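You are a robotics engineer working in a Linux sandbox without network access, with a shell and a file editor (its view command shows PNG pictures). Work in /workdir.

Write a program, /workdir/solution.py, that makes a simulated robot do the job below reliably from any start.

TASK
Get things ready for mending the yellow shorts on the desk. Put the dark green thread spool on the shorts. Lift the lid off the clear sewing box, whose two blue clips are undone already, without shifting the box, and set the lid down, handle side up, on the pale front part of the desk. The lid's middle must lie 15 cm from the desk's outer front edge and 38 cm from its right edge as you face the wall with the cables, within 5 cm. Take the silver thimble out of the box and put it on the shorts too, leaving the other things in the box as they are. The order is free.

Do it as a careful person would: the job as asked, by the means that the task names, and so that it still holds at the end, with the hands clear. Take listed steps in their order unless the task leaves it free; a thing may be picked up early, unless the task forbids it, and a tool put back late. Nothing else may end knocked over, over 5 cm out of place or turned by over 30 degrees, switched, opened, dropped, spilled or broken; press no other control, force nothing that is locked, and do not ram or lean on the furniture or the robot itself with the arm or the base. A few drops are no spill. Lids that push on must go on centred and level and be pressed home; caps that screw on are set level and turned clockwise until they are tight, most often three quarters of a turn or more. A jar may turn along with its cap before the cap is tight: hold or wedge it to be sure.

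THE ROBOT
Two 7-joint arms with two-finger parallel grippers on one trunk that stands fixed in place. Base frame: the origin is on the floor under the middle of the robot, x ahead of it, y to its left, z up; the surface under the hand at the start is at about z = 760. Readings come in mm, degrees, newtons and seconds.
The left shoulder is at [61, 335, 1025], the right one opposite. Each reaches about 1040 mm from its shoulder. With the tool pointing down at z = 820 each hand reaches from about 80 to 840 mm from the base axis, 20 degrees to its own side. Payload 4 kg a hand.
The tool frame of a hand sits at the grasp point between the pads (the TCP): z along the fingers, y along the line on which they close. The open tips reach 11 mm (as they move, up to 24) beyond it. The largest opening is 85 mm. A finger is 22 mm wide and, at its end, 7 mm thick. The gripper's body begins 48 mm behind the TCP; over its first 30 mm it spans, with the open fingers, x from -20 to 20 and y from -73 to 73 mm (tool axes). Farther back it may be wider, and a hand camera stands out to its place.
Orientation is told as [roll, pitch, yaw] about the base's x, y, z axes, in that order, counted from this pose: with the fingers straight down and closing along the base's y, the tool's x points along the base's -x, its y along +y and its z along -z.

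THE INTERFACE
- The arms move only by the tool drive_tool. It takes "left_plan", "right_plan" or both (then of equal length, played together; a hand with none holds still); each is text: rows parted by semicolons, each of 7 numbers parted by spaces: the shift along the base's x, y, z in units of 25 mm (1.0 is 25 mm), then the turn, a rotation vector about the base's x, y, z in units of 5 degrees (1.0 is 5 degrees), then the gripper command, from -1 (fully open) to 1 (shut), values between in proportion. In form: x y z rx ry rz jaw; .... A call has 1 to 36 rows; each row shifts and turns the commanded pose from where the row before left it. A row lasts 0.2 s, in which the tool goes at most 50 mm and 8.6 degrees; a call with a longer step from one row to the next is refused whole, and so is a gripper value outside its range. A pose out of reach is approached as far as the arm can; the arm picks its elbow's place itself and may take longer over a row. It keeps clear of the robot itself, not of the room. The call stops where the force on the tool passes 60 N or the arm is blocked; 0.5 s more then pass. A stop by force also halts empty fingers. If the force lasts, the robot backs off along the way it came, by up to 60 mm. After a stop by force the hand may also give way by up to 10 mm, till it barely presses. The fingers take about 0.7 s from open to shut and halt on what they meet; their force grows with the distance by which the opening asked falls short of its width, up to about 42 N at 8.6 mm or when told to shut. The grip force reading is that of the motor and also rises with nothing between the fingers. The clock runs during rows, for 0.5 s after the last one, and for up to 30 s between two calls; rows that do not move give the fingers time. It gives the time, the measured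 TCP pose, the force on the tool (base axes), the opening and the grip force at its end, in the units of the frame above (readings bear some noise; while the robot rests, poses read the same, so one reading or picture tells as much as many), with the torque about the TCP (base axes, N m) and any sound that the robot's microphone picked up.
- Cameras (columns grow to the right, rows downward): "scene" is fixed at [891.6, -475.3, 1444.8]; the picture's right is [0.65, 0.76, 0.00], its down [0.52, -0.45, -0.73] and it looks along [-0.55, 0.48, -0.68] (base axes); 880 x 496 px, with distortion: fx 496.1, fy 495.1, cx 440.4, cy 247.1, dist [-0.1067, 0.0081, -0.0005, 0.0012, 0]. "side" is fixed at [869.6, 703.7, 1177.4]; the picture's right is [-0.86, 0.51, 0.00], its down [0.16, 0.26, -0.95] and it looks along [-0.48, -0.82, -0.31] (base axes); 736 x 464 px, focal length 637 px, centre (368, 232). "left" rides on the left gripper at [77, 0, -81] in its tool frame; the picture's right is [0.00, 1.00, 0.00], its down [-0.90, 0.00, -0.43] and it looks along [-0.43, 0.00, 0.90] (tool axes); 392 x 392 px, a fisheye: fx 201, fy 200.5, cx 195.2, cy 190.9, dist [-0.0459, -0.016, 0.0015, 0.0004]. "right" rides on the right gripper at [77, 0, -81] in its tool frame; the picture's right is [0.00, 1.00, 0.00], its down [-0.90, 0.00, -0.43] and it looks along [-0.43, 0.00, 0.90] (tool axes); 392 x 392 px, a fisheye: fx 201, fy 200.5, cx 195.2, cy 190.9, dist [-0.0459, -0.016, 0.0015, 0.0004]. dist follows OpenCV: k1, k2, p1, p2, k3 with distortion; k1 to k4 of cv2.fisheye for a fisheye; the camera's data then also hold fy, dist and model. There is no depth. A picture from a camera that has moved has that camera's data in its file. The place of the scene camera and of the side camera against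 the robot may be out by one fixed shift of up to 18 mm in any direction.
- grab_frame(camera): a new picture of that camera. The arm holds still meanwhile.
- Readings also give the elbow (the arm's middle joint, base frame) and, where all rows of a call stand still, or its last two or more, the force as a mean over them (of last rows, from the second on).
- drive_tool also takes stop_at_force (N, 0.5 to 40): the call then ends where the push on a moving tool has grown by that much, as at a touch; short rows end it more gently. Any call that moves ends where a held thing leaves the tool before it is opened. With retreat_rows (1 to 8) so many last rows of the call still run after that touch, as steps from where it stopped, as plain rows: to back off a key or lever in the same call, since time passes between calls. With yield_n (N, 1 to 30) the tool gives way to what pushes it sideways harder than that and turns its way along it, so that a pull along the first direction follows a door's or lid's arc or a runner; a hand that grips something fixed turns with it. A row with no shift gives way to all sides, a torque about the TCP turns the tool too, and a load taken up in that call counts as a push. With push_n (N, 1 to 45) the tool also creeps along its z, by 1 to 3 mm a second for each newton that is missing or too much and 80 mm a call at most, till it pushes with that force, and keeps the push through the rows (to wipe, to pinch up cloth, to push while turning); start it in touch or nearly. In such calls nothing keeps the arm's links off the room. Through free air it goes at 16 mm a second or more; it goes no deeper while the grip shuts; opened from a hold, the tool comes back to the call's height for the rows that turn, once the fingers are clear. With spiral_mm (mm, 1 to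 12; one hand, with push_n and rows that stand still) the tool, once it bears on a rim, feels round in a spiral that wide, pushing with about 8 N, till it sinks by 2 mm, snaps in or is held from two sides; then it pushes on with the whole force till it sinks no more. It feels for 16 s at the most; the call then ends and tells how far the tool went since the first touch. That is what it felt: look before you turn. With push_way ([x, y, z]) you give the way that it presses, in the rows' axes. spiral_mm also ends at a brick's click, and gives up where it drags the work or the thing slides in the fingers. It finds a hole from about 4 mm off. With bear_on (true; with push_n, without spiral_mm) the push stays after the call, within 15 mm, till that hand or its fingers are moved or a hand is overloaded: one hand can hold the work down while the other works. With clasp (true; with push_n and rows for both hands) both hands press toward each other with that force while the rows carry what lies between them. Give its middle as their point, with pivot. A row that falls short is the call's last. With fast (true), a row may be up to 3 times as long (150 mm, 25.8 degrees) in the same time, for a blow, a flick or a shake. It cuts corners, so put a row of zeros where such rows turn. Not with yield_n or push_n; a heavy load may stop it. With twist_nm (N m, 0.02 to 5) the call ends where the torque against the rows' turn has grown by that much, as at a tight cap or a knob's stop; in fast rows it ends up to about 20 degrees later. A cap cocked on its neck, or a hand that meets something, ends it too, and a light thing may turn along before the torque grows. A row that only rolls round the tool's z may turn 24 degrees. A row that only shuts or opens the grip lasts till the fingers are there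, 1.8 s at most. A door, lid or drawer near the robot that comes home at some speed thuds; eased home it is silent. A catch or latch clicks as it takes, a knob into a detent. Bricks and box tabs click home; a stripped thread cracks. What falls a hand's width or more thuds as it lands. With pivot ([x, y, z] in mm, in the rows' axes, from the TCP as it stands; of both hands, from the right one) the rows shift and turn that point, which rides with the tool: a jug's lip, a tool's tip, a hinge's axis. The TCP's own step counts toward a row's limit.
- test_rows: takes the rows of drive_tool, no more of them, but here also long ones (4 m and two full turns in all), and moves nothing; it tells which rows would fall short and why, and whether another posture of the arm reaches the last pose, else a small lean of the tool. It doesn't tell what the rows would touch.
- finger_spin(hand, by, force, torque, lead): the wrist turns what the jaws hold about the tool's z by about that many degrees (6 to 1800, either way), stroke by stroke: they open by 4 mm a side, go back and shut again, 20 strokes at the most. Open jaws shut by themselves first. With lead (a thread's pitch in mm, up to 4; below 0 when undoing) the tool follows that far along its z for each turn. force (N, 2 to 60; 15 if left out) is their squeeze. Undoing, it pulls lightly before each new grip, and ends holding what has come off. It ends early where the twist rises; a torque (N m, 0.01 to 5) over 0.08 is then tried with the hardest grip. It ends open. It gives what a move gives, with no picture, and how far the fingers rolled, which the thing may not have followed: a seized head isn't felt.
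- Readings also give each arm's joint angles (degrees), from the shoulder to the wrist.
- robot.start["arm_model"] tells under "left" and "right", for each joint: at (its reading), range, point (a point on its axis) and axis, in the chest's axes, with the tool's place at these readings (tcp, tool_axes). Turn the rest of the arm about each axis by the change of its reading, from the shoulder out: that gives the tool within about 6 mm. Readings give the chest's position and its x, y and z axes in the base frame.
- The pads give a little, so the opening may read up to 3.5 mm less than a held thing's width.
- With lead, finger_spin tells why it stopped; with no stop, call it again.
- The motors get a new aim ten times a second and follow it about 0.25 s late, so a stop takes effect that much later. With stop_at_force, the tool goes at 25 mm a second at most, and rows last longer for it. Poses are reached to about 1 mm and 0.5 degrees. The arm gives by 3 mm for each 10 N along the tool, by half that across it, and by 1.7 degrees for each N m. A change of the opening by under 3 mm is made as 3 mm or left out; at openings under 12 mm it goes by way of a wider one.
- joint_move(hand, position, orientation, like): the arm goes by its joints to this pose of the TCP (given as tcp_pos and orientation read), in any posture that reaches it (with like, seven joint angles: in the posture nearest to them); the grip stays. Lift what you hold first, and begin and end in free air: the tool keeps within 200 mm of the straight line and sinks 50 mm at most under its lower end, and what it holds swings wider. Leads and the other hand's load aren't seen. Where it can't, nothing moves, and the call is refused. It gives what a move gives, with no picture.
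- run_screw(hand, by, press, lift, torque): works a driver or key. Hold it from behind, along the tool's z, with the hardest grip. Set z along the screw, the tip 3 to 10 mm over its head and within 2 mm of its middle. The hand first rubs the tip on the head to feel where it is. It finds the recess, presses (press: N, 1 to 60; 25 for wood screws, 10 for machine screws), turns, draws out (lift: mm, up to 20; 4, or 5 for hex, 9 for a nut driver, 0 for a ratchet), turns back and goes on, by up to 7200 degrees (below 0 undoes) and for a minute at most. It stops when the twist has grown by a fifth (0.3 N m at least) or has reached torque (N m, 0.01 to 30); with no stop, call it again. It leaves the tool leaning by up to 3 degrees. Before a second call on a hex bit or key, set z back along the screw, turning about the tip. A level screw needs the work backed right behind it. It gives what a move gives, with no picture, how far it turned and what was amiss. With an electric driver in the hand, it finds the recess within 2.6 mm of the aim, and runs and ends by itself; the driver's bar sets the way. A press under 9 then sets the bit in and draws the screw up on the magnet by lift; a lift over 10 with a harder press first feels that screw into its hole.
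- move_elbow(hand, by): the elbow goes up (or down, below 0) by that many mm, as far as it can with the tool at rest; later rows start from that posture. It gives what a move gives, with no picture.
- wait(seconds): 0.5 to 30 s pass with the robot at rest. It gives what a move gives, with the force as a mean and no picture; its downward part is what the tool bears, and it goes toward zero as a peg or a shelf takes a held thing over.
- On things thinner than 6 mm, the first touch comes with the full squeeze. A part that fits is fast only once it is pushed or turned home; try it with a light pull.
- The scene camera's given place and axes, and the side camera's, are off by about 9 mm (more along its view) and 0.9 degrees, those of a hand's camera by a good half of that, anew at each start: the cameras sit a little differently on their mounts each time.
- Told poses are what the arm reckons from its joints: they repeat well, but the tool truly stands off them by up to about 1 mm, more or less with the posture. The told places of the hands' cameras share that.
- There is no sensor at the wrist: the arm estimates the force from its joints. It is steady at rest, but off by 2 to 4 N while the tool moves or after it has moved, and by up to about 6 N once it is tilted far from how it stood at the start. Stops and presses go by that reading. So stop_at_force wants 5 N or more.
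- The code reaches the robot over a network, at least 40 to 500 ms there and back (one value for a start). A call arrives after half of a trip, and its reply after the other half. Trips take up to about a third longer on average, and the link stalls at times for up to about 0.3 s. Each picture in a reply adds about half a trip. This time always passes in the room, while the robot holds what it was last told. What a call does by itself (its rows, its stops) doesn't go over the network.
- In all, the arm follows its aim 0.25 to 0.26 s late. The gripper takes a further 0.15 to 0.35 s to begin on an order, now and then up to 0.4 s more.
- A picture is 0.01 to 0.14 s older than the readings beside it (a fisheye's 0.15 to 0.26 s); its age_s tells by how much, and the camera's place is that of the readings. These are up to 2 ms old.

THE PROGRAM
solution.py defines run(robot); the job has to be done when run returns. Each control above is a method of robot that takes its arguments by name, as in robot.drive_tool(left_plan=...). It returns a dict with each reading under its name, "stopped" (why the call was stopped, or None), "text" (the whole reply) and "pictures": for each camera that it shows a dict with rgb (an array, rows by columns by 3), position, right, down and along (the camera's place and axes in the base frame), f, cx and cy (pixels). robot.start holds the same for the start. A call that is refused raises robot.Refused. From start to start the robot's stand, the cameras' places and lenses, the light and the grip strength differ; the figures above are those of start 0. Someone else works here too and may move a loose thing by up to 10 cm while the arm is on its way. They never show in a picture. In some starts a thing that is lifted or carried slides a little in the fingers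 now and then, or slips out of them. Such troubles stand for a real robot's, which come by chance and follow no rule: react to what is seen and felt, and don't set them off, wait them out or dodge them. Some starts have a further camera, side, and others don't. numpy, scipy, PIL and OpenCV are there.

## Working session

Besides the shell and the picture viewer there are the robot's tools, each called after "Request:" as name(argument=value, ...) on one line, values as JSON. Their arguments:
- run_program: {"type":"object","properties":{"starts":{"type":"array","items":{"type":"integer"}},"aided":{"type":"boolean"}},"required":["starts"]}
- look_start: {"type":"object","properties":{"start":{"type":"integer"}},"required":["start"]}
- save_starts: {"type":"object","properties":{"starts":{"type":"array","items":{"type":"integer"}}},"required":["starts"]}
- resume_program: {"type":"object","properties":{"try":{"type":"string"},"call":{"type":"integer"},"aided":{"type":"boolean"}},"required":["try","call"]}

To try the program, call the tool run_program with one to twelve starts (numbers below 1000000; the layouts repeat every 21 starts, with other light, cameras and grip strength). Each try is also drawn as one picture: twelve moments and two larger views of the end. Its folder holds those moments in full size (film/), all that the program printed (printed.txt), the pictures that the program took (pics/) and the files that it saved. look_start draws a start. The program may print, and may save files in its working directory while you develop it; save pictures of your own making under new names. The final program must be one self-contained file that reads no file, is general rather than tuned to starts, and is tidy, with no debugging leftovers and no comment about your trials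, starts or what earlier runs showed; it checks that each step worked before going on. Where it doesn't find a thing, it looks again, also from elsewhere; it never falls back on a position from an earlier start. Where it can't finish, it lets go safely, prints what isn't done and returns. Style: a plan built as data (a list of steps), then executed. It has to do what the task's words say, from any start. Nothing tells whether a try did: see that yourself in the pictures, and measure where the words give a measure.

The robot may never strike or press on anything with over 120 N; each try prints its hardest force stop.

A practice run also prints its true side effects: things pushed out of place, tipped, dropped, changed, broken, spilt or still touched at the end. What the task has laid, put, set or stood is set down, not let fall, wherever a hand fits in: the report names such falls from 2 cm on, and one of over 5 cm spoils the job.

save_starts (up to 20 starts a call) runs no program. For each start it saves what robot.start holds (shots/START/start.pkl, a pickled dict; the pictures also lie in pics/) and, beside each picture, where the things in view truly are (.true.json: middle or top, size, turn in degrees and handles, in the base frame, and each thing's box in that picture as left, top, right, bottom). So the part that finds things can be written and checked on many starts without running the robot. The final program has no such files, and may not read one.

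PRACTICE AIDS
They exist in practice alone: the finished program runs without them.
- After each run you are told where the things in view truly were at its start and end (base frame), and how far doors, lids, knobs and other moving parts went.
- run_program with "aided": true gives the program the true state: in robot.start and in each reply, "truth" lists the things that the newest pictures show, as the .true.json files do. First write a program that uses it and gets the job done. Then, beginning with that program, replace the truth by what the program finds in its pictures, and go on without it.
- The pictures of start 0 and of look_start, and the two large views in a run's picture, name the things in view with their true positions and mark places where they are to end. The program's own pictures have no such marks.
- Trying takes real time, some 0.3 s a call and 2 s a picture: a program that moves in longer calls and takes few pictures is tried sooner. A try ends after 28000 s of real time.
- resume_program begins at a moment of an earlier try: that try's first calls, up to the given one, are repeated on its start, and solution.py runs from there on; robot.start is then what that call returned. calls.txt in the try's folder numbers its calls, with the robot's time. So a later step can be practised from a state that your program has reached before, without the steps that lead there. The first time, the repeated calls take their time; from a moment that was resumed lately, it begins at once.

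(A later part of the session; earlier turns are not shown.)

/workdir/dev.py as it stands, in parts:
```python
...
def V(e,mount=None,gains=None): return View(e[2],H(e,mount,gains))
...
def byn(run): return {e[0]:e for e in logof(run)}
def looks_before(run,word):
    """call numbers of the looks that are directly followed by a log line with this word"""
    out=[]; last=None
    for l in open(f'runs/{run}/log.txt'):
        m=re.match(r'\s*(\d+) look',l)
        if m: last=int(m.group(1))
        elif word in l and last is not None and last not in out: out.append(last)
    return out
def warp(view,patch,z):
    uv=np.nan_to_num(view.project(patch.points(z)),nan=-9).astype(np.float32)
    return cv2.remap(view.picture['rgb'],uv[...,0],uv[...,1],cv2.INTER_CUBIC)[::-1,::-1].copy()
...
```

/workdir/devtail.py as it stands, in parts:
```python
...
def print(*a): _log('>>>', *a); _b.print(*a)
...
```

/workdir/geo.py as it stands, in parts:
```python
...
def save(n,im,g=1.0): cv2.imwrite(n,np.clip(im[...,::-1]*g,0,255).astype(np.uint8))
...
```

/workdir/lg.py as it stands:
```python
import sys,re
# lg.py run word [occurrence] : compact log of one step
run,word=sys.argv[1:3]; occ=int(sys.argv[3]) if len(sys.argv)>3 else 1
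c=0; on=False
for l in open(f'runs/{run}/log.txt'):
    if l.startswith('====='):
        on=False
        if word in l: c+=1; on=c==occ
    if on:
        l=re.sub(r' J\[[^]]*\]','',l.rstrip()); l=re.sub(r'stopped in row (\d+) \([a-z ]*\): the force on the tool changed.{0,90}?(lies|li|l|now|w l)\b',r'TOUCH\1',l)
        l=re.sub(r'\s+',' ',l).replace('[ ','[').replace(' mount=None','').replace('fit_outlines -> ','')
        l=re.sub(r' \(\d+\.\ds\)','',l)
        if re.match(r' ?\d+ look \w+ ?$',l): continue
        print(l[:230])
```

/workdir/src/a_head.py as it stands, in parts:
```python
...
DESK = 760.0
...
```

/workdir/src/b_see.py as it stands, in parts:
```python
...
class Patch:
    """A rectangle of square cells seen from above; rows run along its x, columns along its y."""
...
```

Request:
run_program(starts=[26,29,30,31,32,33], aided=true)

```text
start 26: the program ran to its end; ended at 345 s after 154 calls; force stops 0; side effects: none; picture: runs/014_start26/film.png
truly, at the start (base frame, mm): thread spool middle [753.0, -68.0, 772.0], turned -16.0 degrees; pair of shorts middle [617.0, 104.0, 766.0], its own corners [[539.0, 237.0, 761.0], [525.0, 241.0, 761.0], [555.0, -121.0, 762.0], [505.0, 3.0, 762.0]], 56% lying open; sewing box lid middle [370.0, 200.0, 847.0], turned 0.0 degrees; desk top top [647.0, 124.0, 760.0], turned -90.0 degrees; thimble middle [418.0, 130.0, 775.0], turned 0.0 degrees; sewing box handle middle [370.0, 228.0, 853.0], turned to -0.0 degrees (shut 0.0, open 180.0); sewing box front latch middle [370.0, 343.0, 823.0], turned to 100.0 degrees (shut 0.0, open 100.0); thread spool middle [427.0, 266.0, 773.0], turned 0.0 degrees; thread spool middle [399.0, 266.0, 773.0], turned 0.0 degrees; sewing box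 middle [370.0, 200.0, 802.0], turned 0.0 degrees; thread spool middle [371.0, 266.0, 773.0], turned 0.0 degrees; thread spool middle [343.0, 266.0, 773.0], turned 0.0 degrees; marking chalk middle [409.0, 194.0, 767.0], turned 20.0 degrees; thread spool middle [315.0, 266.0, 773.0], turned 0.0 degrees; needle case lid middle [345.0, 145.0, 778.0], turned 0.0 degrees; sewing box rear latch middle [370.0, 57.0, 823.0], turned to 100.0 degrees (shut 0.0, open 100.0)
truly, at the end (base frame, mm): thread spool middle [607.0, 66.0, 776.0], turned 162.0 degrees; pair of shorts middle [617.0, 104.0, 765.0], its own corners [[539.0, 237.0, 761.0], [525.0, 241.0, 761.0], [555.0, -121.0, 762.0], [505.0, 3.0, 762.0]], 56% lying open; sewing box lid middle [346.0, -122.0, 770.0], turned 0.0 degrees; desk top top [647.0, 124.0, 760.0], turned -90.0 degrees; thimble middle [614.0, 150.0, 776.0], turned 34.0 degrees; sewing box front latch middle [370.0, 343.0, 823.0], turned to 100.0 degrees (shut 0.0, open 100.0); thread spool middle [427.0, 266.0, 773.0], turned 0.0 degrees; thread spool middle [399.0, 266.0, 773.0], turned 0.0 degrees; power bank middle [611.0, -365.0, 772.0], turned -101.0 degrees; thread spool middle [371.0, 266.0, 773.0], turned 0.0 degrees; thread spool middle [343.0, 266.0, 773.0], turned 0.0 degrees; wrist strap middle [526.0, -280.0, 762.0]; thread spool middle [315.0, 266.0, 773.0], turned 0.0 degrees; charging cable plug middle [575.0, -298.0, 763.0], turned -54.0 degrees; sewing box middle [370.0, 200.0, 802.0], turned 0.0 degrees; handwritten list middle [644.0, 627.0, 760.0], its own corners [[517.0, 642.0, 760.0], [588.0, 512.0, 760.0], [772.0, 613.0, 760.0], [701.0, 742.0, 760.0]], 100% lying open
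truly, parts that move: sewing box handle turns from 0 (shut) to 180 (open) degrees: -0 at the start, -0 to 0.7 on the way, -0 at the end; sewing box front latch turns from 0 (shut) to 100 (open) degrees: 100 at the start, 100 to 100 on the way, 100 at the end; sewing box rear latch turns from 0 (shut) to 100 (open) degrees: 100 at the start, 100 to 100 on the way, 100 at the end
While seeing to it that the thimble is on the shorts: the thimble has slipped out of the fingers.
Done: the hands are clear.
Done: the hands' cameras are calibrated.
Done: the desk's edges are measured.
Done: the green spool lies on the shorts.
Done: the lid lies at its place on the desk.
Done: the thimble is on the shorts.

start 29: the program ran to its end; ended at 311 s after 151 calls; force stops 0; side effects: thimble was dropped, not set down; thimble was let fall 9 cm into its place; picture: runs/014_start29/film.png
truly, at the start (base frame, mm): thread spool middle [903.0, -68.0, 772.0], turned -16.0 degrees; pair of shorts middle [767.0, 104.0, 766.0], its own corners [[689.0, 237.0, 761.0], [675.0, 241.0, 761.0], [705.0, -121.0, 762.0], [655.0, 2.0, 762.0]], 56% lying open; sewing box lid middle [520.0, 200.0, 847.0], turned 0.0 degrees; desk top top [798.0, 124.0, 760.0], turned -90.0 degrees; thimble middle [568.0, 130.0, 775.0], turned 0.0 degrees; sewing box handle middle [520.0, 228.0, 853.0], turned to -0.0 degrees (shut 0.0, open 180.0); sewing box front latch middle [520.0, 343.0, 823.0], turned to 100.0 degrees (shut 0.0, open 100.0); sewing box rear latch middle [520.0, 57.0, 823.0], turned to 100.0 degrees (shut 0.0, open 100.0); sewing box middle [520.0, 200.0, 802.0], turned 0.0 degrees; thread spool middle [466.0, 266.0, 773.0], turned 0.0 degrees; needle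 case lid middle [495.0, 145.0, 778.0], turned 0.0 degrees; thread spool middle [494.0, 266.0, 773.0], turned 0.0 degrees; needle case middle [495.0, 145.0, 770.0], turned 0.0 degrees; thread spool middle [522.0, 266.0, 773.0], turned 0.0 degrees; thread spool middle [550.0, 266.0, 773.0], turned 0.0 degrees; marking chalk middle [559.0, 194.0, 767.0], turned 20.0 degrees
truly, at the end (base frame, mm): thread spool middle [744.0, 56.0, 775.0], turned -22.0 degrees; pair of shorts middle [768.0, 104.0, 765.0], its own corners [[689.0, 237.0, 761.0], [675.0, 241.0, 761.0], [705.0, -121.0, 762.0], [655.0, 2.0, 762.0]], 56% lying open; sewing box lid middle [498.0, -117.0, 770.0], turned 0.0 degrees; desk top top [798.0, 124.0, 760.0], turned -90.0 degrees; thimble middle [761.0, 147.0, 776.0], turned -53.0 degrees; sewing box front latch middle [520.0, 343.0, 823.0], turned to 100.0 degrees (shut 0.0, open 100.0); thread spool middle [466.0, 266.0, 774.0], turned 0.0 degrees; thread spool middle [494.0, 266.0, 774.0], turned 0.0 degrees; thread spool middle [522.0, 266.0, 774.0], turned 0.0 degrees; thread spool middle [550.0, 266.0, 774.0], turned 0.0 degrees; thread spool middle [578.0, 266.0, 774.0], turned 0.0 degrees; sewing box middle [520.0, 200.0, 802.0], turned 0.0 degrees; marking chalk middle [559.0, 194.0, 767.0], turned 20.0 degrees; wrist strap middle [676.0, -280.0, 762.0]; needle case lid middle [495.0, 145.0, 778.0], turned 0.0 degrees
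truly, parts that move: sewing box handle turns from 0 (shut) to 180 (open) degrees: -0 at the start, -0 to 0.1 on the way, -0 at the end; sewing box front latch turns from 0 (shut) to 100 (open) degrees: 100 at the start, 100 to 100 on the way, 100 at the end; sewing box rear latch turns from 0 (shut) to 100 (open) degrees: 100 at the start, 100 to 100 on the way, 100 at the end; adapter switch slides from 0 (shut) to 2 (open) mm: -0 at the start, -0 to -0 on the way, -0 at the end
While seeing to it that the thimble is on the shorts: the thimble has slipped out of the fingers.
Done: the hands are clear.
Done: the hands' cameras are calibrated.
Done: the desk's edges are measured.
Done: the green spool lies on the shorts.
Done: the lid lies at its place on the desk.
Done: the thimble is on the shorts.

start 30: the program ran to its end; ended at 520 s after 233 calls; force stops 0; side effects: thimble was dropped, not set down; thimble was let fall 9 cm into its place; picture: runs/014_start30/film.png
truly, at the start (base frame, mm): thread spool middle [903.0, -118.0, 772.0], turned -16.0 degrees; pair of shorts middle [767.0, 54.0, 766.0], its own corners [[689.0, 187.0, 761.0], [675.0, 191.0, 761.0], [705.0, -171.0, 762.0], [655.0, -48.0, 762.0]], 56% lying open; sewing box lid middle [520.0, 150.0, 847.0], turned 0.0 degrees; desk top top [798.0, 74.0, 760.0], turned -90.0 degrees; thimble middle [568.0, 80.0, 775.0], turned 0.0 degrees; sewing box handle middle [520.0, 178.0, 853.0], turned to -0.0 degrees (shut 0.0, open 180.0); sewing box front latch middle [520.0, 293.0, 823.0], turned to 100.0 degrees (shut 0.0, open 100.0); sewing box middle [520.0, 150.0, 802.0], turned 0.0 degrees; sewing box rear latch middle [520.0, 7.0, 823.0], turned to 100.0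 degrees (shut 0.0, open 100.0); thread spool middle [466.0, 216.0, 773.0], turned 0.0 degrees; thread spool middle [494.0, 216.0, 773.0], turned 0.0 degrees; needle case lid middle [495.0, 95.0, 778.0], turned 0.0 degrees; thread spool middle [522.0, 216.0, 773.0], turned 0.0 degrees; needle case middle [495.0, 95.0, 770.0], turned 0.0 degrees; thread spool middle [550.0, 216.0, 773.0], turned 0.0 degrees; marking chalk middle [559.0, 144.0, 767.0], turned 20.0 degrees
truly, at the end (base frame, mm): thread spool middle [743.0, 10.0, 775.0], turned -5.0 degrees; pair of shorts middle [767.0, 54.0, 766.0], its own corners [[689.0, 187.0, 761.0], [675.0, 191.0, 761.0], [705.0, -171.0, 762.0], [655.0, -48.0, 762.0]], 56% lying open; sewing box lid middle [496.0, -166.0, 770.0], turned -1.0 degrees; desk top top [798.0, 74.0, 760.0], turned -90.0 degrees; thimble middle [592.0, 9.0, 771.0], turned 40.0 degrees; sewing box front latch middle [520.0, 293.0, 823.0], turned to 100.0 degrees (shut 0.0, open 100.0); thread spool middle [466.0, 216.0, 773.0], turned 0.0 degrees; thread spool middle [494.0, 216.0, 773.0], turned 0.0 degrees; thread spool middle [522.0, 216.0, 773.0], turned 0.0 degrees; thread spool middle [550.0, 216.0, 773.0], turned 0.0 degrees; thread spool middle [578.0, 216.0, 773.0], turned 0.0 degrees; wrist strap middle [676.0, -330.0, 762.0]; sewing box middle [520.0, 150.0, 802.0], turned 0.0 degrees
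truly, parts that move: sewing box handle turns from 0 (shut) to 180 (open) degrees: -0 at the start, -0 to 0.6 on the way, -0 at the end; sewing box front latch turns from 0 (shut) to 100 (open) degrees: 100 at the start, 100 to 100 on the way, 100 at the end; sewing box rear latch turns from 0 (shut) to 100 (open) degrees: 100 at the start, 100 to 100 on the way, 100 at the end
While seeing to it that the lid lies at its place on the desk: the left hand did not get where it was sent.
While seeing to it that the lid lies at its place on the desk: the left hand did not get where it was sent.
While seeing to it that the lid lies at its place on the desk: the left hand did not get where it was sent.
While seeing to it that the lid lies at its place on the desk: the left hand did not get where it was sent.
While seeing to it that the thimble is on the shorts: the thimble has slipped out of the fingers.
While seeing to it that the thimble is on the shorts: no hand can get there.
While seeing to it that the thimble is on the shorts: no hand can get there.
While seeing to it that the thimble is on the shorts: no hand can get there.
While seeing to it that the thimble is on the shorts: no hand can get there.
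While seeing to it that the thimble is on the shorts: no hand can get there.
While seeing to it that the thimble is on the shorts: no hand can get there.
While seeing to it that the thimble is on the shorts: no hand can get there.
While seeing to it that the thimble is on the shorts: no hand can get there.
While seeing to it that the thimble is on the shorts: no hand can get there.
Done: the hands are clear.
Done: the hands' cameras are calibrated.
Done: the desk's edges are measured.
Done: the green spool lies on the shorts.
Done: the lid lies at its place on the desk.
NOT done: the thimble is on the shorts.

start 31: the program ran to its end; ended at 340 s after 149 calls; force stops 0; side effects: none; picture: runs/014_start31/film.png
truly, at the start (base frame, mm): thread spool middle [853.0, -18.0, 772.0], turned -16.0 degrees; pair of shorts middle [717.0, 154.0, 766.0], its own corners [[639.0, 287.0, 761.0], [625.0, 291.0, 761.0], [655.0, -71.0, 762.0], [605.0, 52.0, 762.0]], 56% lying open; sewing box lid middle [470.0, 250.0, 847.0], turned 0.0 degrees; desk top top [748.0, 174.0, 760.0], turned -90.0 degrees; thimble middle [518.0, 180.0, 775.0], turned 0.0 degrees; sewing box handle middle [470.0, 278.0, 853.0], turned to -0.0 degrees (shut 0.0, open 180.0); sewing box front latch middle [470.0, 393.0, 823.0], turned to 100.0 degrees (shut 0.0, open 100.0); sewing box rear latch middle [470.0, 107.0, 823.0], turned to 100.0 degrees (shut 0.0, open 100.0); sewing box middle [470.0, 250.0, 802.0], turned 0.0 degrees; thread spool middle [444.0, 316.0, 773.0], turned 0.0 degrees; thread spool middle [416.0, 316.0, 773.0], turned 0.0 degrees; thread spool middle [472.0, 316.0, 773.0], turned 0.0 degrees; thread spool middle [500.0, 316.0, 773.0],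 turned 0.0 degrees; thread spool middle [528.0, 316.0, 773.0], turned 0.0 degrees; needle case lid middle [445.0, 195.0, 778.0], turned 0.0 degrees; marking chalk middle [509.0, 244.0, 767.0], turned 20.0 degrees
truly, at the end (base frame, mm): thread spool middle [695.0, 128.0, 775.0], turned -18.0 degrees; pair of shorts middle [718.0, 154.0, 765.0], its own corners [[639.0, 287.0, 761.0], [625.0, 291.0, 761.0], [655.0, -71.0, 762.0], [605.0, 52.0, 762.0]], 56% lying open; sewing box lid middle [448.0, -71.0, 770.0], turned -1.0 degrees; desk top top [748.0, 174.0, 760.0], turned -90.0 degrees; thimble middle [709.0, 212.0, 777.0], turned 3.0 degrees; sewing box front latch middle [470.0, 393.0, 823.0], turned to 100.0 degrees (shut 0.0, open 100.0); thread spool middle [444.0, 316.0, 774.0], turned 0.0 degrees; thread spool middle [416.0, 316.0, 774.0], turned 0.0 degrees; thread spool middle [472.0, 316.0, 774.0], turned 0.0 degrees; thread spool middle [500.0, 316.0, 774.0], turned 0.0 degrees; thread spool middle [528.0, 316.0, 774.0], turned 0.0 degrees; sewing box middle [470.0, 250.0, 802.0], turned 0.0 degrees; marking chalk middle [509.0, 244.0, 767.0], turned 20.0 degrees; needle case lid middle [445.0, 195.0, 778.0], turned 0.0 degrees; needle case middle [445.0, 195.0, 770.0], turned 0.0 degrees; wrist strap middle [626.0, -230.0, 762.0]
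truly, parts that move: sewing box handle turns from 0 (shut) to 180 (open) degrees: -0 at the start, -0 to 0.2 on the way, -0 at the end; sewing box front latch turns from 0 (shut) to 100 (open) degrees: 100 at the start, 100 to 100 on the way, 100 at the end; sewing box rear latch turns from 0 (shut) to 100 (open) degrees: 100 at the start, 100 to 100 on the way, 100 at the end; adapter switch slides from 0 (shut) to 2 (open) mm: -0 at the start, -0 to -0 on the way, -0 at the end
While seeing to it that the thimble is on the shorts: the thimble has slipped out of the fingers.
Done: the hands are clear.
Done: the hands' cameras are calibrated.
Done: the desk's edges are measured.
Done: the green spool lies on the shorts.
Done: the lid lies at its place on the desk.
Done: the thimble is on the shorts.

start 32: the program ran to its end; ended at 310 s after 151 calls; force stops 0; side effects: thimble was dropped, not set down; thimble was let fall 10 cm into its place; picture: runs/014_start32/film.png
truly, at the start (base frame, mm): thread spool middle [853.0, -118.0, 772.0], turned -16.0 degrees; pair of shorts middle [717.0, 54.0, 766.0], its own corners [[639.0, 187.0, 761.0], [625.0, 191.0, 761.0], [655.0, -171.0, 762.0], [605.0, -48.0, 762.0]], 56% lying open; sewing box lid middle [470.0, 150.0, 847.0], turned 0.0 degrees; desk top top [748.0, 74.0, 760.0], turned -90.0 degrees; thimble middle [518.0, 80.0, 775.0], turned 0.0 degrees; sewing box handle middle [470.0, 178.0, 853.0], turned to -0.0 degrees (shut 0.0, open 180.0); sewing box front latch middle [470.0, 293.0, 823.0], turned to 100.0 degrees (shut 0.0, open 100.0); sewing box middle [470.0, 150.0, 802.0], turned 0.0 degrees; sewing box rear latch middle [470.0, 7.0, 823.0], turned to 100.0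 degrees (shut 0.0, open 100.0); needle case lid middle [445.0, 95.0, 778.0], turned 0.0 degrees; thread spool middle [444.0, 216.0, 773.0], turned 0.0 degrees; thread spool middle [416.0, 216.0, 773.0], turned 0.0 degrees; thread spool middle [472.0, 216.0, 773.0], turned 0.0 degrees; thread spool middle [500.0, 216.0, 773.0], turned 0.0 degrees; needle case middle [445.0, 95.0, 770.0], turned 0.0 degrees; marking chalk middle [509.0, 144.0, 767.0], turned 20.0 degrees
truly, at the end (base frame, mm): thread spool middle [694.0, 16.0, 775.0], turned 8.0 degrees; pair of shorts middle [718.0, 54.0, 765.0], its own corners [[639.0, 187.0, 761.0], [625.0, 191.0, 761.0], [655.0, -171.0, 762.0], [605.0, -48.0, 762.0]], 56% lying open; sewing box lid middle [446.0, -165.0, 770.0], turned -1.0 degrees; desk top top [748.0, 74.0, 760.0], turned -90.0 degrees; thimble middle [698.0, 123.0, 773.0], turned -161.0 degrees; sewing box front latch middle [470.0, 293.0, 823.0], turned to 100.0 degrees (shut 0.0, open 100.0); thread spool middle [416.0, 216.0, 773.0], turned 0.0 degrees; wrist strap middle [626.0, -330.0, 762.0]; thread spool middle [444.0, 216.0, 773.0], turned 0.0 degrees; thread spool middle [472.0, 216.0, 773.0], turned 0.0 degrees; thread spool middle [500.0, 216.0, 773.0], turned 0.0 degrees; thread spool middle [528.0, 216.0, 773.0], turned 0.0 degrees; charging cable plug middle [675.0, -348.0, 763.0], turned -54.0 degrees; power bank middle [711.0, -415.0, 772.0], turned -101.0 degrees; sewing box middle [470.0, 150.0, 802.0], turned 0.0 degrees
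truly, parts that move: sewing box handle turns from 0 (shut) to 180 (open) degrees: -0 at the start, -0 to 13 on the way, -0 at the end; sewing box front latch turns from 0 (shut) to 100 (open) degrees: 100 at the start, 100 to 100 on the way, 100 at the end; sewing box rear latch turns from 0 (shut) to 100 (open) degrees: 100 at the start, 100 to 100 on the way, 100 at the end
While seeing to it that the thimble is on the shorts: the thimble has slipped out of the fingers.
Done: the hands are clear.
Done: the hands' cameras are calibrated.
Done: the desk's edges are measured.
Done: the green spool lies on the shorts.
Done: the lid lies at its place on the desk.
Done: the thimble is on the shorts.

start 33: the program ran to its end; ended at 545 s after 276 calls; force stops 0; side effects: thimble was dropped, not set down; thimble was let fall 6 cm into its place; picture: runs/014_start33/film.png
truly, at the start (base frame, mm): thread spool middle [753.0, -68.0, 772.0], turned -16.0 degrees; pair of shorts middle [617.0, 104.0, 766.0], its own corners [[539.0, 237.0, 761.0], [525.0, 241.0, 761.0], [555.0, -121.0, 762.0], [505.0, 2.0, 762.0]], 56% lying open; sewing box lid middle [370.0, 200.0, 847.0], turned 0.0 degrees; desk top top [648.0, 124.0, 760.0], turned -90.0 degrees; thimble middle [418.0, 130.0, 775.0], turned 0.0 degrees; sewing box handle middle [370.0, 228.0, 853.0], turned to -0.0 degrees (shut 0.0, open 180.0); sewing box front latch middle [370.0, 343.0, 823.0], turned to 100.0 degrees (shut 0.0, open 100.0); thread spool middle [428.0, 266.0, 773.0], turned 0.0 degrees; thread spool middle [400.0, 266.0, 773.0], turned 0.0 degrees; sewing box middle [370.0, 200.0, 802.0], turned 0.0 degrees; thread spool middle [372.0, 266.0, 773.0], turned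 0.0 degrees; marking chalk middle [409.0, 194.0, 767.0], turned 20.0 degrees; thread spool middle [344.0, 266.0, 773.0], turned 0.0 degrees; thread spool middle [316.0, 266.0, 773.0], turned 0.0 degrees; sewing box rear latch middle [370.0, 57.0, 823.0], turned to 100.0 degrees (shut 0.0, open 100.0); needle case lid middle [345.0, 145.0, 778.0], turned 0.0 degrees
truly, at the end (base frame, mm): thread spool middle [606.0, 75.0, 776.0], turned 163.0 degrees; pair of shorts middle [617.0, 104.0, 766.0], its own corners [[539.0, 237.0, 761.0], [525.0, 241.0, 761.0], [555.0, -121.0, 762.0], [505.0, 2.0, 762.0]], 56% lying open; sewing box lid middle [342.0, -118.0, 770.0], turned -1.0 degrees; desk top top [648.0, 124.0, 760.0], turned -90.0 degrees; thimble middle [496.0, 129.0, 769.0], turned 1.0 degrees; sewing box front latch middle [370.0, 343.0, 823.0], turned to 100.0 degrees (shut 0.0, open 100.0); thread spool middle [428.0, 266.0, 773.0], turned 0.0 degrees; thread spool middle [400.0, 266.0, 773.0], turned 0.0 degrees; power bank middle [611.0, -365.0, 772.0], turned -101.0 degrees; thread spool middle [372.0, 266.0, 773.0], turned 0.0 degrees; thread spool middle [344.0, 266.0, 773.0], turned 0.0 degrees; wrist strap middle [526.0, -280.0, 762.0]; thread spool middle [316.0, 266.0, 773.0], turned 0.0 degrees; charging cable plug middle [575.0, -298.0, 763.0], turned -54.0 degrees; sewing box middle [370.0, 200.0, 802.0], turned 0.0 degrees; handwritten list middle [645.0, 627.0, 760.0], its own corners [[517.0, 641.0, 760.0], [588.0, 512.0, 760.0], [772.0, 612.0, 760.0], [701.0, 742.0, 760.0]], 100% lying open
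truly, parts that move: sewing box handle turns from 0 (shut) to 180 (open) degrees: -0 at the start, -0 to 0.6 on the way, -0 at the end; sewing box front latch turns from 0 (shut) to 100 (open) degrees: 100 at the start, 100 to 100 on the way, 100 at the end; sewing box rear latch turns from 0 (shut) to 100 (open) degrees: 100 at the start, 100 to 100 on the way, 100 at the end; adapter switch slides from 0 (shut) to 2 (open) mm: -0 at the start, -0 to -0 on the way, -0 at the end
While seeing to it that the thimble is on the shorts: the thimble has slipped out of the fingers.
While seeing to it that the thimble is on the shorts: the fingers did not get hold of the thimble.
While seeing to it that the thimble is on the shorts: the fingers did not get hold of the thimble.
While seeing to it that the thimble is on the shorts: the fingers did not get hold of the thimble.
While seeing to it that the thimble is on the shorts: the fingers did not get hold of the thimble.
While seeing to it that the thimble is on the shorts: the fingers did not get hold of the thimble.
While seeing to it that the thimble is on the shorts: the fingers did not get hold of the thimble.
While seeing to it that the thimble is on the shorts: the fingers did not get hold of the thimble.
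While seeing to it that the thimble is on the shorts: the fingers did not get hold of the thimble.
While seeing to it that the thimble is on the shorts: the fingers did not get hold of the thimble.
Done: the hands are clear.
Done: the hands' cameras are calibrated.
Done: the desk's edges are measured.
Done: the green spool lies on the shorts.
Done: the lid lies at its place on the desk.
NOT done: the thimble is on the shorts.
```

```bash
cd /workdir; python3 lg.py 014_start30 lid 1 | head -60; echo; grep -n "J\[" runs/014_start30/log.txt | sed -n 22,40p | cut -c1-260
```

```text
===== the lid lies at its place on the desk
 50 drive r t111 [500. 129.5 1017.8] [-134 10 0] w84.8 g0 F[-1.2 0.2 -0.5]
 find_handle -> ([517. , 152.2, 833.8, 0. , 0. , 0. ])
 52 drive r t116 [497.3 155.2 942.8] [142 0 -5] w84.8 g0 F[-0.9 -0.5 1.4]
 54 drive r t120 [498.6 133.2 942.1] [-133 5 0] w84.8 g0 F[-1. 0.2 1.1]
 56 drive r t125 [521.9 132.8 942.8] [-48 0 5] w84.8 g0 F[-1.5 -0.4 -0.1]
 Fit([[519.5, 149.2, 851.7, -1.2, 0.4, 3.9]] matched=[[93, 97, 93]])
 Fit([[519.4, 149.4, 853.0, -1.0, 0.0, 0.0]] matched=[[93, 97, 93]])
 Fit([[519.2, 150.1, 843.0, -0.2, 0.0, 0.0]] matched=[[93, 89, 92]])
 58 drive r t130 [430.6 -469.5 1080.3] [160 0 0] w84.8 g0 F[-0.6 -0.1 0.3]
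 59 joint r t132 [429.7 -469.7 1080.4] [160 0 0] w84.8 g0 F[-0.4 -0.2 0.4]
 60 drive l t135 [519. 191.2 924.4] [180 0 0] w21.6 g0 F[-0.7 1. -0.6]
 Fit([[519.5, 148.4, 853.0, -0.2, 0.0, 0.0]] matched=[[54]])
 62 drive l t138 [519.3 190.8 886.8] [180 0 0] w21.6 g0 F[1. 0.7 1.6]
 63 drive! l t141 [519.9 189.8 872.6] [180 0 0] w21.6 g0 F[1.9 -0.1 1.7] TOUCH12 l
 64 drive! l t143 [520. 189.5 872.5] [180 0 0] w21.6 g0 F[0.8 2.6 9. ]
>>> While seeing to it that the lid lies at its place on the desk: the left hand did not get where it was sent.
 65 drive l t144 [519.9 189.4 899.9] [179 0 0] w21.6 g0 F[-0.5 1.7 -0.8]
>>> While seeing to it that the lid lies at its place on the desk: the left hand did not get where it was sent.
 66 drive l t145 [520.1 189.4 904.8] [179 0 0] w21.6 g0 F[0.2 -1.1 -1.9]
 67 drive l t147 [519.9 147.2 1020.1] [158 0 0] w85.2 g0 F[0.3 -0.4 -0.6]
 find_handle -> ([519.5, 148.4, 853. , 0. , 0. , 0. ])
 69 drive l t152 [524.1 165.7 963. ] [73 0 0] w85.2 g0 F[0.9 -0.1 0.8]
 71 drive l t156 [504.5 154.4 963. ] [158 0 0] w85.2 g0 F[0. -0.6 -0.1]
 73 drive l t160 [510.6 133.3 962.8] [-117 0 0] w85.2 g0 F[1.5 0.4 0.3]
 Fit([[519.7, 148.0, 849.6, -0.1, 1.4, 7.6]] matched=[[100, 95, 100]])
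 Fit([[519.4, 148.1, 853.0, -1.4, 0.0, 0.0]] matched=[[100, 97, 97]])
 Fit([[519.8, 148.7, 843.0, -0.2, 0.0, 0.0]] matched=[[81, 83, 92]])
 75 drive l t164 [520. 189.9 923.1] [180 0 0] w22.4 g0 F[-0.4 -1.2 1. ]
 Fit([[519.9, 148.1, 853.0, -0.2, 0.0, 0.0]] matched=[[56]])
 77 drive l t166 [519.9 189.9 887.4] [180 0 0] w22.4 g0 F[-0.7 -1.6 1.3]
 78 drive! l t169 [520. 189.8 872.7] [180 0 0] w22.0 g0 F[-0.2 -0.5 2.6] TOUCH12 l
 79 drive! l t171 [520.4 189.1 872.6] [180 0 0] w22.4 g0 F[-2.2 1. 10. ]
>>> While seeing to it that the lid lies at its place on the desk: the left hand did not get where it was sent.
 80 drive l t173 [519.7 189.9 899.7] [180 0 0] w22.4 g0 F[1.7 1. 0.3]
>>> While seeing to it that the lid lies at its place on the desk: the left hand did not get where it was sent.
 81 drive l t174 [519.8 189.7 905.2] [180 0 0] w22.4 g0 F[0.5 -0.1 -0.2]
 82 drive l t176 [521. 147.2 1020.2] [158 0 0] w85.2 g0 F[0.4 0.5 -0.7]
 find_handle -> ([519.9, 148.1, 853. , 0. , 0. , 0. ])
 84 drive l t181 [525.5 163.9 962.4] [73 0 0] w85.2 g0 F[0.4 -0.1 0.5]
 86 drive l t185 [503.7 155.1 962.7] [158 0 0] w85.2 g0 F[-0.5 0.7 -0.4]
 88 drive l t189 [512.7 132.9 962.1] [-117 0 0] w85.2 g0 F[0.9 0.8 1.9]
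 Fit([[519.5, 148.0, 849.8, -0.1, 0.9, 6.6]] matched=[[100, 95, 100]])
 Fit([[519.4, 148.1, 853.0, -0.9, 0.0, 0.0]] matched=[[100, 95, 100]])
 Fit([[519.8, 148.6, 843.0, -0.2, 0.0, 0.0]] matched=[[81, 77, 93]])
 90 drive l t192 [519.7 189.5 923.9] [180 0 0] w22.4 g0 F[1.9 -1.6 2.9]
 Fit([[519.3, 147.8, 853.0, -0.2, 0.0, 0.0]] matched=[[61]])
 92 drive l t195 [519.1 189.1 886.9] [180 0 0] w22.4 g0 F[0.6 1.2 2.2]
 93 drive! l t198 [519.7 188.6 872.6] [180 0 0] w22.4 g0 F[0.4 0.5 3.1] TOUCH12 l
 94 drive! l t200 [519.5 189.4 872.7] [180 0 0] w22.4 g0 F[1.7 0.4 2.7] TOUCH5 li
 95 drive l t201 [518.9 188.9 873.9] [180 0 0] w22.4 g0 F[1.2 0.1 2. ]
 96 drive l t202 [519. 189.1 873.9] [180 0 0] w8.0 g28 F[1.3 0.1 1.6] lid [519, 147, 847] y0 t0; handle [520, 175, 853] now0.0
 97 drive l t204 [518.8 189.3 893.8] [180 0 0] w8.0 g28 F[1.2 0.1 -0.6] lid [519, 148, 867] y0 t0; handle [520, 176, 873] now0.0
 98 drive l t206 [519.2 189.3 932.8] [180 0 0] w8.0 g28 F[1.4 0. -0.4] lid [520, 148, 906] y-1 t0; handle [520, 176, 912] now0.0
 99 drive l t211 [494.8 -125. 932.5] [180 0 0] w8.0 g28 F[0.9 0.2 0.3] lid [495, -167, 906] y-1 t0; handle [496, -138, 912] now0.2
100 drive l t214 [495.6 -124.4 842.4] [179 0 0] w8.0 g28 F[1. 1.1 0.4] lid [496, -166, 816] y-1 t0; handle [497, -138, 822] now0.2
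101 drive! l t218 [494.9 -124.5 797.5] [180 0 0] w8.0 g28 F[0.4 0.1 1.6] lid [496, -166, 770] y-1 t0; handle [496, -138, 777] now0.6
102 drive l t219 [495. -124.6 797.6] [180 0 0] w20.8 g0 F[0.4 0.3 2.2] handle [496, -138, 776] now-0.0
103 drive l t222 [495.2 -124.8 832.2] [180 0 0] w20.8 g0 F[1. 1.6 -1. ]
104 drive l t223 [495.3 -124.1 905. ] [180 0 0] w20.8 g0 F[0.2 0. -1.1]

65: 38 drive r t88 [ 891.2 -115.7  782.6] [165  50   0] w58.0 g28 F[ 0.8 -1.1  0.3] J[ 34  74  26  51  29  24 -73]   spool [902, -119, 772] y-17 t90
67: 39 drive r t90 [ 891.4 -116.3  828. ] [165  50   0] w58.0 g28 F[ 0.1 -2.3 -1.1] J[ 34  69  24  52  28  27 -69]   spool [903, -119, 818] y-17 t90
68: 40 drive r t94 [749.7  10.5 828.1] [176  30   0] w58.0 g28 F[ 1.  -1.  -0.1] J[ 35  59   5  58  22  41 -52]   spool [757, 10, 814] y176 t90
69: 41 drive r t95 [749.2   8.7 816.9] [176  30   0] w58.0 g28 F[-0.7  0.  -0.1] J[ 35  60   5  59  22  39 -52]   spool [757, 8, 803] y177 t90
70: 42 drive! r t98 [749.2   9.9 792.3] [176  30   0] w58.0 g28 F[-1.  -0.6  1.2] J[ 36  62   6  59  22  37 -53]   spool [757, 9, 779] y177 t90
71: 43 drive r t99 [749.2  10.  792.5] [176  30   0] w70.8 g0 F[-0.9 -0.9  1.3] J[ 36  62   6  59  22  37 -53]   spool [743, 10, 775] y-5 t89
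72: 44 drive r t101 [749.7  10.  826.9] [176  30   0] w70.8 g0 F[ 0.4 -1.1  0. ] J[ 35  59   5  58  21  40 -51]   
73: 45 drive r t104 [749.1   9.7 905. ] [176  30   0] w70.8 g0 F[-1.3 -1.  -1.5] J[ 34  54   2  54  22  50 -48]   
74: 46 drive r t106 [ 702.1   15.5 1004.6] [-151   25    0] w84.8 g0 F[ 0.  -1.4 -1. ] J[ 20  44 -18  55  16  57  -8]   
77: 48 drive r t108 [698.1 -15.8 956.5] [-154   20    0] w84.8 g0 F[-0.4 -0.7  0. ] J[ 19  47 -17  57  16  58  -8]   
81: 50 drive r t111 [ 500.   129.5 1017.8] [-134   10    0] w84.8 g0 F[-1.2  0.2 -0.5] J[ 37  42 -22  54  15  76  -8]   
84: 52 drive r t116 [497.3 155.2 942.8] [142   0  -5] w84.8 g0 F[-0.9 -0.5  1.4] J[ 46  49  -5  50   3  76 -87]   
86: 54 drive r t120 [498.6 133.2 942.1] [-133    5    0] w84.8 g0 F[-1.   0.2  1.1] J[ 38  48 -21  56  17  74  -9]   
88: 56 drive r t125 [521.9 132.8 942.8] [-48   0   5] w84.8 g0 F[-1.5 -0.4 -0.1] J[ 32  54 -38  49  31  80  72]   
93: 58 drive r t130 [ 430.6 -469.5 1080.3] [160   0   0] w84.8 g0 F[-0.6 -0.1  0.3] J[-22  12  -2  87   0  81   0]   
94: 59 joint r t132 [ 429.7 -469.7 1080.4] [160   0   0] w84.8 g0 F[-0.4 -0.2  0.4] J[-22  12  -2  87   0  81   0]   
95: 60 drive l t135 [519.  191.2 924.4] [180   0   0] w21.6 g0 F[-0.7  1.  -0.6] J[ 10  30 -11  90   6  60 -22]   
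98: 62 drive l t138 [519.3 190.8 886.8] [180   0   0] w21.6 g0 F[1.  0.7 1.6] J[ 10  33 -10  93   7  55 -23]   
99: 63 drive! l t141 [519.9 189.8 872.6] [180   0   0] w21.6 g0 F[ 1.9 -0.1  1.7] J[ 10  34 -10  94   7  52 -23] stopped in row 12 (left hand): the force on the tool changed by as much as was asked; the commanded pose now l  
```

```bash
cd /workdir; python3 lg.py 014_start33 thimble 1 | sed -n 10,62p; echo; python3 lg.py 014_start29 thimble 1 | sed -n 10,50p
```

```text
 free_spot -> ([607.7, 162. , 765.5])
 88 drive l t186 [430.4 470.2 1079.1] [-160 0 0] w85.2 g0 F[-1.4 -0.4 -0.4]
 89 joint l t187 [430.3 470.1 1080. ] [-160 0 0] w85.2 g0 F[-0.7 -1.7 -0.2]
 90 drive r t191 [409.1 139.2 904.9] [161 30 6] w30.8 g0 F[0. -0.3 1. ]
 91 drive r t193 [407.7 137.9 834.7] [160 30 6] w30.8 g0 F[0. -0.5 1.4]
 93 drive! r t197 [407.3 139.4 795.4] [161 30 6] w30.8 g0 F[-0.7 0.5 1.9]
 94 drive r t198 [407.4 139.3 795.6] [161 30 6] w16.8 g33 F[-0.6 0.2 2.2] thimble [419, 133, 775] y1 t0
 95 drive r t200 [408.3 138.6 834.5] [161 30 6] w16.8 g33 F[-0.4 0.4 -1. ] thimble [420, 132, 814] y1 t1
 choose -> Choice(right [595.1 162.4 797.2] [192.3 30. 6.1] 31.0)
 96 drive r t203 [408.6 137.6 897.4] [161 30 6] w16.8 g33 F[0. 0.2 -1.7] thimble [420, 131, 877] y1 t1
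FAULT: dropping the thimble
 97 drive r t205 [557. 157.5 896.8] [-174 30 6] w26.0 g0 F[-0.2 0.6 1. ] heard:thud thimble [500, 140, 769] y10 t94
 98 drive r t206 [557.3 157.3 897. ] [-174 30 6] w7.5 g0 F[-0.1 0.7 1.2]
 99 drive r t208 [557.2 157.3 897. ] [-174 30 6] w30.8 g0 F[-0.2 0.6 1.2]
>>> While seeing to it that the thimble is on the shorts: the thimble has slipped out of the fingers.
100 drive r t209 [556.4 157.9 905. ] [-174 30 6] w30.8 g0 F[-0.2 0.8 0.5]
101 drive r t212 [591.8 73.1 1013.9] [-142 15 0] w85.2 g0 F[0.3 1.7 1. ]
 find_shorts -> Shorts([622. 113.7 763. ])
103 drive r t216 [537.5 139.7 911. ] [140 0 -10] w85.2 g0 F[-0.5 0.5 -0.1]
105 drive r t220 [536.9 136.5 910.2] [-135 10 0] w85.2 g0 F[-0.9 1.5 0.6]
107 drive r t224 [539.5 137.6 909.9] [-50 0 10] w85.2 g0 F[0.1 1.1 0. ]
 find_thimble -> ([501.5, 138.9])
 choose -> Choice(left [501.5 138.9 789.2] [162. 0. 0.] 42.0)
 free_spot -> ([610.2, 162. , 765.5])
109 drive r t231 [428.8 -470.3 1079.1] [160 0 0] w85.2 g0 F[-0.4 1.5 -0.4]
110 joint r t233 [430.1 -470.4 1080.2] [160 0 0] w85.2 g0 F[0. 1.2 -1.6]
111 drive l t236 [501.6 138.3 904.6] [162 0 0] w42.5 g0 F[-0.5 -0.7 0.9]
112 drive l t239 [501.2 139.1 829.1] [162 0 0] w42.5 g0 F[-0.5 -1.5 0.8]
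114 drive! l t242 [501.4 139.2 789.2] [162 0 0] w42.5 g0 F[0.6 -1.2 1.7]
115 drive l t243 [501.1 139.2 789.3] [162 0 0] w27.2 g40 F[-3.1 -0.4 0.8] thimble [500, 140, 768] y6 t95
116 drive l t245 [501. 139.2 789.2] [162 0 0] w41.5 g0 F[-3. -0.4 0.1] thimble [501, 140, 769] y6 t94
117 drive l t247 [501.4 138.7 828.9] [162 0 0] w41.5 g0 F[-1.5 -0.6 -0.8]
>>> While seeing to it that the thimble is on the shorts: the fingers did not get hold of the thimble.
118 drive l t249 [501.3 138.7 905. ] [162 0 0] w41.5 g0 F[1. -0.5 0.3]
119 drive l t251 [627.3 111.1 1016.6] [159 5 0] w85.2 g0 F[-0.5 0.7 0.6]
 find_shorts -> Shorts([622.3 98.7 763. ])
121 drive l t255 [503.2 143.1 913.9] [71 0 0] w85.2 g0 F[-1.1 0.4 0.6]
123 drive l t258 [498.5 140.6 912.3] [156 0 0] w85.2 g0 F[-1.3 0.1 -0.4]
125 drive l t262 [499.3 136.2 912.6] [-119 0 0] w85.2 g0 F[0.4 0.7 0.5]
 find_thimble -> ([502. , 139.5])
 choose -> Choice(left [502. 139.5 789.2] [168.1 0. 0. ] 42.0)
 free_spot -> ([609.1, 162.7, 765.5])
127 drive l t266 [502.8 139.7 905.3] [168 0 0] w41.5 g0 F[-1.2 0.1 0.5]
128 drive l t269 [502. 139.9 828.7] [168 0 0] w41.5 g0 F[-0.3 -0.1 0.2]
130 drive! l t272 [502.1 139.5 788.9] [168 0 0] w41.5 g0 F[0. 1.1 1.5]
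131 drive l t274 [502.1 139.5 789. ] [168 0 0] w27.2 g40 F[0. 1.1 1.9] thimble [501, 141, 768] y7 t94
132 drive l t275 [502.1 139.6 789. ] [168 0 0] w41.5 g0 F[0. 1.1 1.5] thimble [500, 140, 768] y8 t94
133 drive l t277 [502.3 139.2 829.7] [168 0 0] w41.5 g0 F[0.4 -0.2 -0.1]
>>> While seeing to it that the thimble is on the shorts: the fingers did not get hold of the thimble.
134 drive l t279 [502.3 139.8 905.1] [168 0 0] w41.5 g0 F[-0.9 0.2 -2.4]
135 drive l t282 [627.3 96.3 1016.7] [157 5 0] w85.2 g0 F[-1.5 1.1 0.8]
 find_shorts -> Shorts([622.5 96.6 763. ])
137 drive l t285 [503.3 142.7 912.9] [71 0 0] w85.2 g0 F[-2.1 0.1 1.5]

 free_spot -> ([761.6, 137.7, 765.5])
 90 drive l t189 [554. 137. 906.8] [158 35 6] w42.4 g0 F[1.7 -0.7 0.4]
 91 drive l t191 [553.6 137.9 834.1] [158 35 6] w42.4 g0 F[0.4 -0.2 0.6]
 93 drive! l t195 [554.2 138.3 795.2] [158 35 6] w42.4 g0 F[0.8 0. -0.3]
 94 drive l t196 [554.3 138.3 795.4] [158 35 6] w16.4 g18 F[0.9 0.1 -0.1] thimble [568, 130, 775] y0 t1
 95 drive l t198 [555.4 138.3 835.2] [158 35 6] w16.4 g18 F[0.8 -0.6 -0.1] thimble [569, 131, 815] y0 t1
 choose -> Choice(left [748.9 144.4 796.9] [164.3 35. 6.2] 42.0)
 96 drive l t201 [555.6 138.4 897.3] [158 35 6] w16.4 g18 F[0.9 -0.4 -0.1] thimble [569, 130, 877] y0 t1
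FAULT: dropping the thimble
 97 drive l t204 [747. 143.8 896.8] [164 35 6] w25.6 g0 F[0.6 -0.8 0.2] heard:thud spool [743, 57, 775] y-22 t90; shorts [767, 104, 766]; thimble [729, 90, 775] y-70 t174
 98 drive l t206 [747. 143.8 896.9] [164 35 6] w7.2 g0 F[0.6 -0.7 0.2] spool [744, 56, 775] y-22 t90
 99 drive l t207 [747. 143.9 896.9] [164 35 6] w42.4 g0 F[0.5 -0.7 0.1]
>>> While seeing to it that the thimble is on the shorts: the thimble has slipped out of the fingers.
100 drive l t208 [748.1 144.2 905.1] [164 35 6] w42.4 g0 F[-0.5 -0.3 0.4]
101 drive l t210 [711.6 115.1 1010.2] [161 20 0] w85.2 g0 F[0.1 -0.7 0.5]
 find_shorts -> Shorts([770.2 96.7 763. ])
103 drive l t214 [722.6 152.3 910.5] [79 0 -10] w85.2 g0 F[0.1 0.2 0.7]
105 drive l t219 [717.9 152.3 909.7] [164 10 0] w85.2 g0 F[0.3 0. -0.2]
107 drive l t223 [721.4 149.3 911. ] [-110 0 10] w85.2 g0 F[1.4 0.2 -0.6]
 find_thimble -> ([729.4, 88. ])
 choose -> Choice(left [726.3 91.7 794.2] [129.7 15. 0. ] 42.0)
 free_spot -> ([763.8, 146.7, 765.5])
109 drive l t229 [719.1 100.2 905.1] [130 15 0] w42.0 g0 F[-0.5 0.2 0. ]
110 drive l t232 [719.6 99.6 833.6] [130 15 0] w42.0 g0 F[0.5 -0.2 0.5]
112 drive! l t235 [726.2 91.9 795.1] [130 15 0] w42.0 g0 F[0.7 0.5 0.1]
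113 drive l t237 [726.2 91.9 795.1] [129 15 0] w18.9 g25 F[0.7 0.5 0.7] thimble [729, 89, 774] y-70 t176
114 drive l t239 [719.5 99.8 834. ] [130 15 0] w18.9 g24 F[0.9 -0.1 -0.8] thimble [722, 97, 814] y-69 t176
 choose -> Choice(left [759.7 149.5 795.1] [145. 15. -0.4] 42.0)
115 drive l t240 [719.5 99.8 833.7] [130 15 0] w18.9 g24 F[1. -0.1 -0.8] thimble [722, 97, 813] y-69 t176
116 drive l t242 [759.2 149.4 831.6] [145 15 0] w18.9 g24 F[0.3 -0.8 -0.1] thimble [763, 148, 811] y-54 t176
117 drive l t243 [760.5 149.3 820.8] [145 15 0] w18.9 g25 F[0.1 0. 0.2] thimble [764, 148, 800] y-54 t176
118 drive! l t246 [759.5 149.6 794.4] [145 15 0] w18.9 g25 F[-0.2 -0.9 0.9] shorts [768, 104, 765]; thimble [763, 148, 774] y-55 t176
119 drive l t247 [759.5 149.5 794.3] [145 15 0] w32.4 g0 F[-0.2 -1.1 0.2] thimble [761, 147, 776] y-53 t173
120 drive l t249 [759.3 149.4 829. ] [145 15 0] w32.4 g0 F[0.7 -0.3 0.3]
121 drive l t251 [759.4 149.5 905.6] [145 15 0] w32.4 g0 F[1. -0.2 -0.1]
122 drive l t253 [713.3 116.1 1009.7] [162 20 0] w84.8 g0 F[0.6 0.4 0.7]
 find_shorts -> Shorts([770.1 96.6 763. ])
124 drive l t258 [733.4 156.8 910.7] [80 0 -10] w84.8 g0 F[0.7 -0.6 -0.3]
126 drive l t262 [730.4 157.1 909. ] [165 10 0] w84.8 g0 F[-0.2 -1.1 -0.1]
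128 drive l t266 [733.1 155.5 910.3] [-110 0 10] w84.8 g0 F[-0.3 0.1 -0.1]
 find_thimble -> ([761. , 145.7])
```

```bash
cd /workdir; for s in 013_start27 013_start28 014_start32 014_start31; do echo $s; python3 lg.py $s thimble 1 | grep -E "FAULT|thimble \[|>>>" | sed -E 's/F\[[^]]*\]//; s/(spool|shorts|lid|handle|box) \[[^]]*\][^;]*;//g' | cut -c1-130 | tail -n +3 | head -14; done; python3 - <<'EOF'
from dev import *
P=byn('014_start30'); ns=looks_before('014_start30','find_thimble'); print(ns)
ks=sorted(P); k=ks.index(ns[3]); 
p=Patch((520,150),(130,190),0.6)
ims=[np.clip(warp(V(P[n]),p,DESK+60)*1.5,0,255).astype(np.uint8) for n in (ns[0],)]
p2=Patch((560,30),(100,100),0.6*200/260)
ims.append(np.clip(warp(V(P[ns[3]]),p2,DESK+12)*1.5,0,255).astype(np.uint8)[:ims[0].shape[0]])
h=min(i.shape[0] for i in ims); save('v/m.png',np.hstack([i[:h] for i in ims]))
EOF
```

```text
013_start27
FAULT: dropping the thimble
131 drive r t278 [565. 121.8 896.5] [160 40 0] w25.6 g0  thimble [459, 102, 775] y-176 t180
>>> While seeing to it that the thimble is on the shorts: the thimble has slipped out of the fingers.
>>> While seeing to it that the thimble is on the shorts: the thimble is no longer where it was.
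160 drive l t342 [455.4 103.7 795.1] [132 15 -6] w18.5 g38  thimble [460, 102, 776] y-177 t176
161 drive l t346 [455.6 103. 897.3] [132 15 -6] w18.5 g38  thimble [460, 101, 878] y-177 t176
162 drive l t349 [646.5 141.9 897.3] [132 15 -6] w18.5 g38  thimble [651, 140, 878] y-177 t176
163 drive l t352 [645.9 142.1 821.2] [131 15 -6] w18.5 g38  thimble [650, 140, 802] y-177 t176
164 drive! l t355 [646.4 142.6 796.8] [132 15 -6] w18.5 g38  thimble [651, 141, 777] y-177 t176
165 drive l t356 [646.2 142.4 796.5] [132 15 -6] w31.9 g0    thimble [646, 138, 778] y-177 t164
166 drive l t358 [646.6 142.1 831.3] [132 15 -6] w31.9 g0   thimble [641, 132, 776] y180 t166
013_start28
FAULT: dropping the thimble
131 drive r t257 [462.7 94.2 896.9] [160 35 6] w25.6 g0  heard:thud thimble [418, 68, 775] y17 t0
>>> While seeing to it that the thimble is on the shorts: the thimble has slipped out of the fingers.
146 drive r t288 [406.2 80.1 793.4] [150 45 6] w16.4 g23  thimble [419, 70, 775] y16 t1
147 drive r t291 [406.5 79.9 896.3] [150 45 6] w16.4 g22  thimble [420, 70, 878] y13 t2
148 drive r t294 [606. 108.7 897.2] [168 45 6] w16.4 g22  thimble [622, 104, 879] y31 t2
149 drive r t297 [606. 109.7 819.8] [168 45 6] w16.4 g22  thimble [622, 105, 802] y31 t2
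150 drive! r t300 [606. 109.4 795.2] [168 45 6] w16.4 g22  thimble [622, 104, 778] y30 t2
151 drive r t301 [606. 109.3 795.2] [168 45 6] w29.5 g0  thimble [619, 104, 777] y33 t15
014_start32
 95 drive l t203 [507.3 89.5 897.1] [157 35 6] w16.3 g27  thimble [519, 82, 877] y3 t4
 96 drive l t206 [699.9 107.9 896.7] [160 35 6] w16.3 g27  thimble [712, 101, 877] y6 t4
FAULT: dropping the thimble
 97 drive l t208 [700.1 107.5 837.3] [160 35 6] w25.6 g0  heard:thud   thimble [676, 64, 772] y180 t94
>>> While seeing to it that the thimble is on the shorts: the thimble has slipped out of the fingers.
113 drive l t240 [674.2 68.4 794. ] [138 10 0] w18.9 g32  thimble [678, 65, 772] y-141 t101
114 drive l t242 [669.5 73.1 834.3] [139 10 0] w18.9 g32  thimble [673, 69, 813] y-141 t101
115 drive l t243 [669.4 73.1 834.2] [139 10 0] w18.9 g32  thimble [673, 69, 812] y-141 t101
116 drive l t245 [699. 131.7 830.2] [142 10 -1] w18.9 g32  thimble [703, 128, 808] y-137 t101
117 drive l t246 [699. 131.8 818.7] [143 10 0] w18.9 g32  thimble [703, 128, 797] y-137 t100
118 drive! l t249 [699.3 131.3 794.1] [142 10 0] w18.9 g32   thimble [704, 128, 772] y-137 t101
119 drive l t250 [699.3 131.3 794.1] [142 10 0] w31.7 g0  thimble [699, 124, 773] y-135 t91
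120 drive l t252 [699.9 131. 829.3] [142 10 0] w31.7 g0  thimble [698, 123, 773] y-161 t92
014_start31
FAULT: dropping the thimble
 95 drive l t223 [510. 187.6 886. ] [156 25 6] w25.5 g0  thimble [508, 181, 775] y11 t0
>>> While seeing to it that the thimble is on the shorts: the thimble has slipped out of the fingers.
111 drive l t257 [502.7 187.6 795.3] [149 20 7] w16.8 g32  thimble [509, 181, 775] y4 t2
112 drive l t259 [502.1 188.2 835.9] [149 20 6] w16.8 g33  thimble [508, 182, 816] y4 t2
113 drive l t262 [502.6 187.8 897.7] [149 20 6] w16.8 g33  thimble [509, 181, 877] y4 t2
114 drive l t265 [703.6 219.6 897. ] [149 20 6] w16.8 g33  thimble [710, 213, 877] y4 t3
115 drive l t268 [704.6 218.9 821.2] [149 20 7] w16.8 g33  thimble [711, 212, 801] y4 t3
116 drive! l t271 [704.7 220.1 797.5] [149 20 7] w16.5 g33   thimble [711, 213, 777] y4 t3
117 drive l t273 [704.8 220.1 797.6] [149 20 7] w29.5 g0  thimble [710, 212, 776] y3 t7
118 drive l t275 [705. 220.6 832.2] [149 20 7] w29.5 g0  thimble [709, 212, 777] y3 t9
[120, 139, 147, 155, 163, 171, 191, 199, 207, 215, 223, 231]
```

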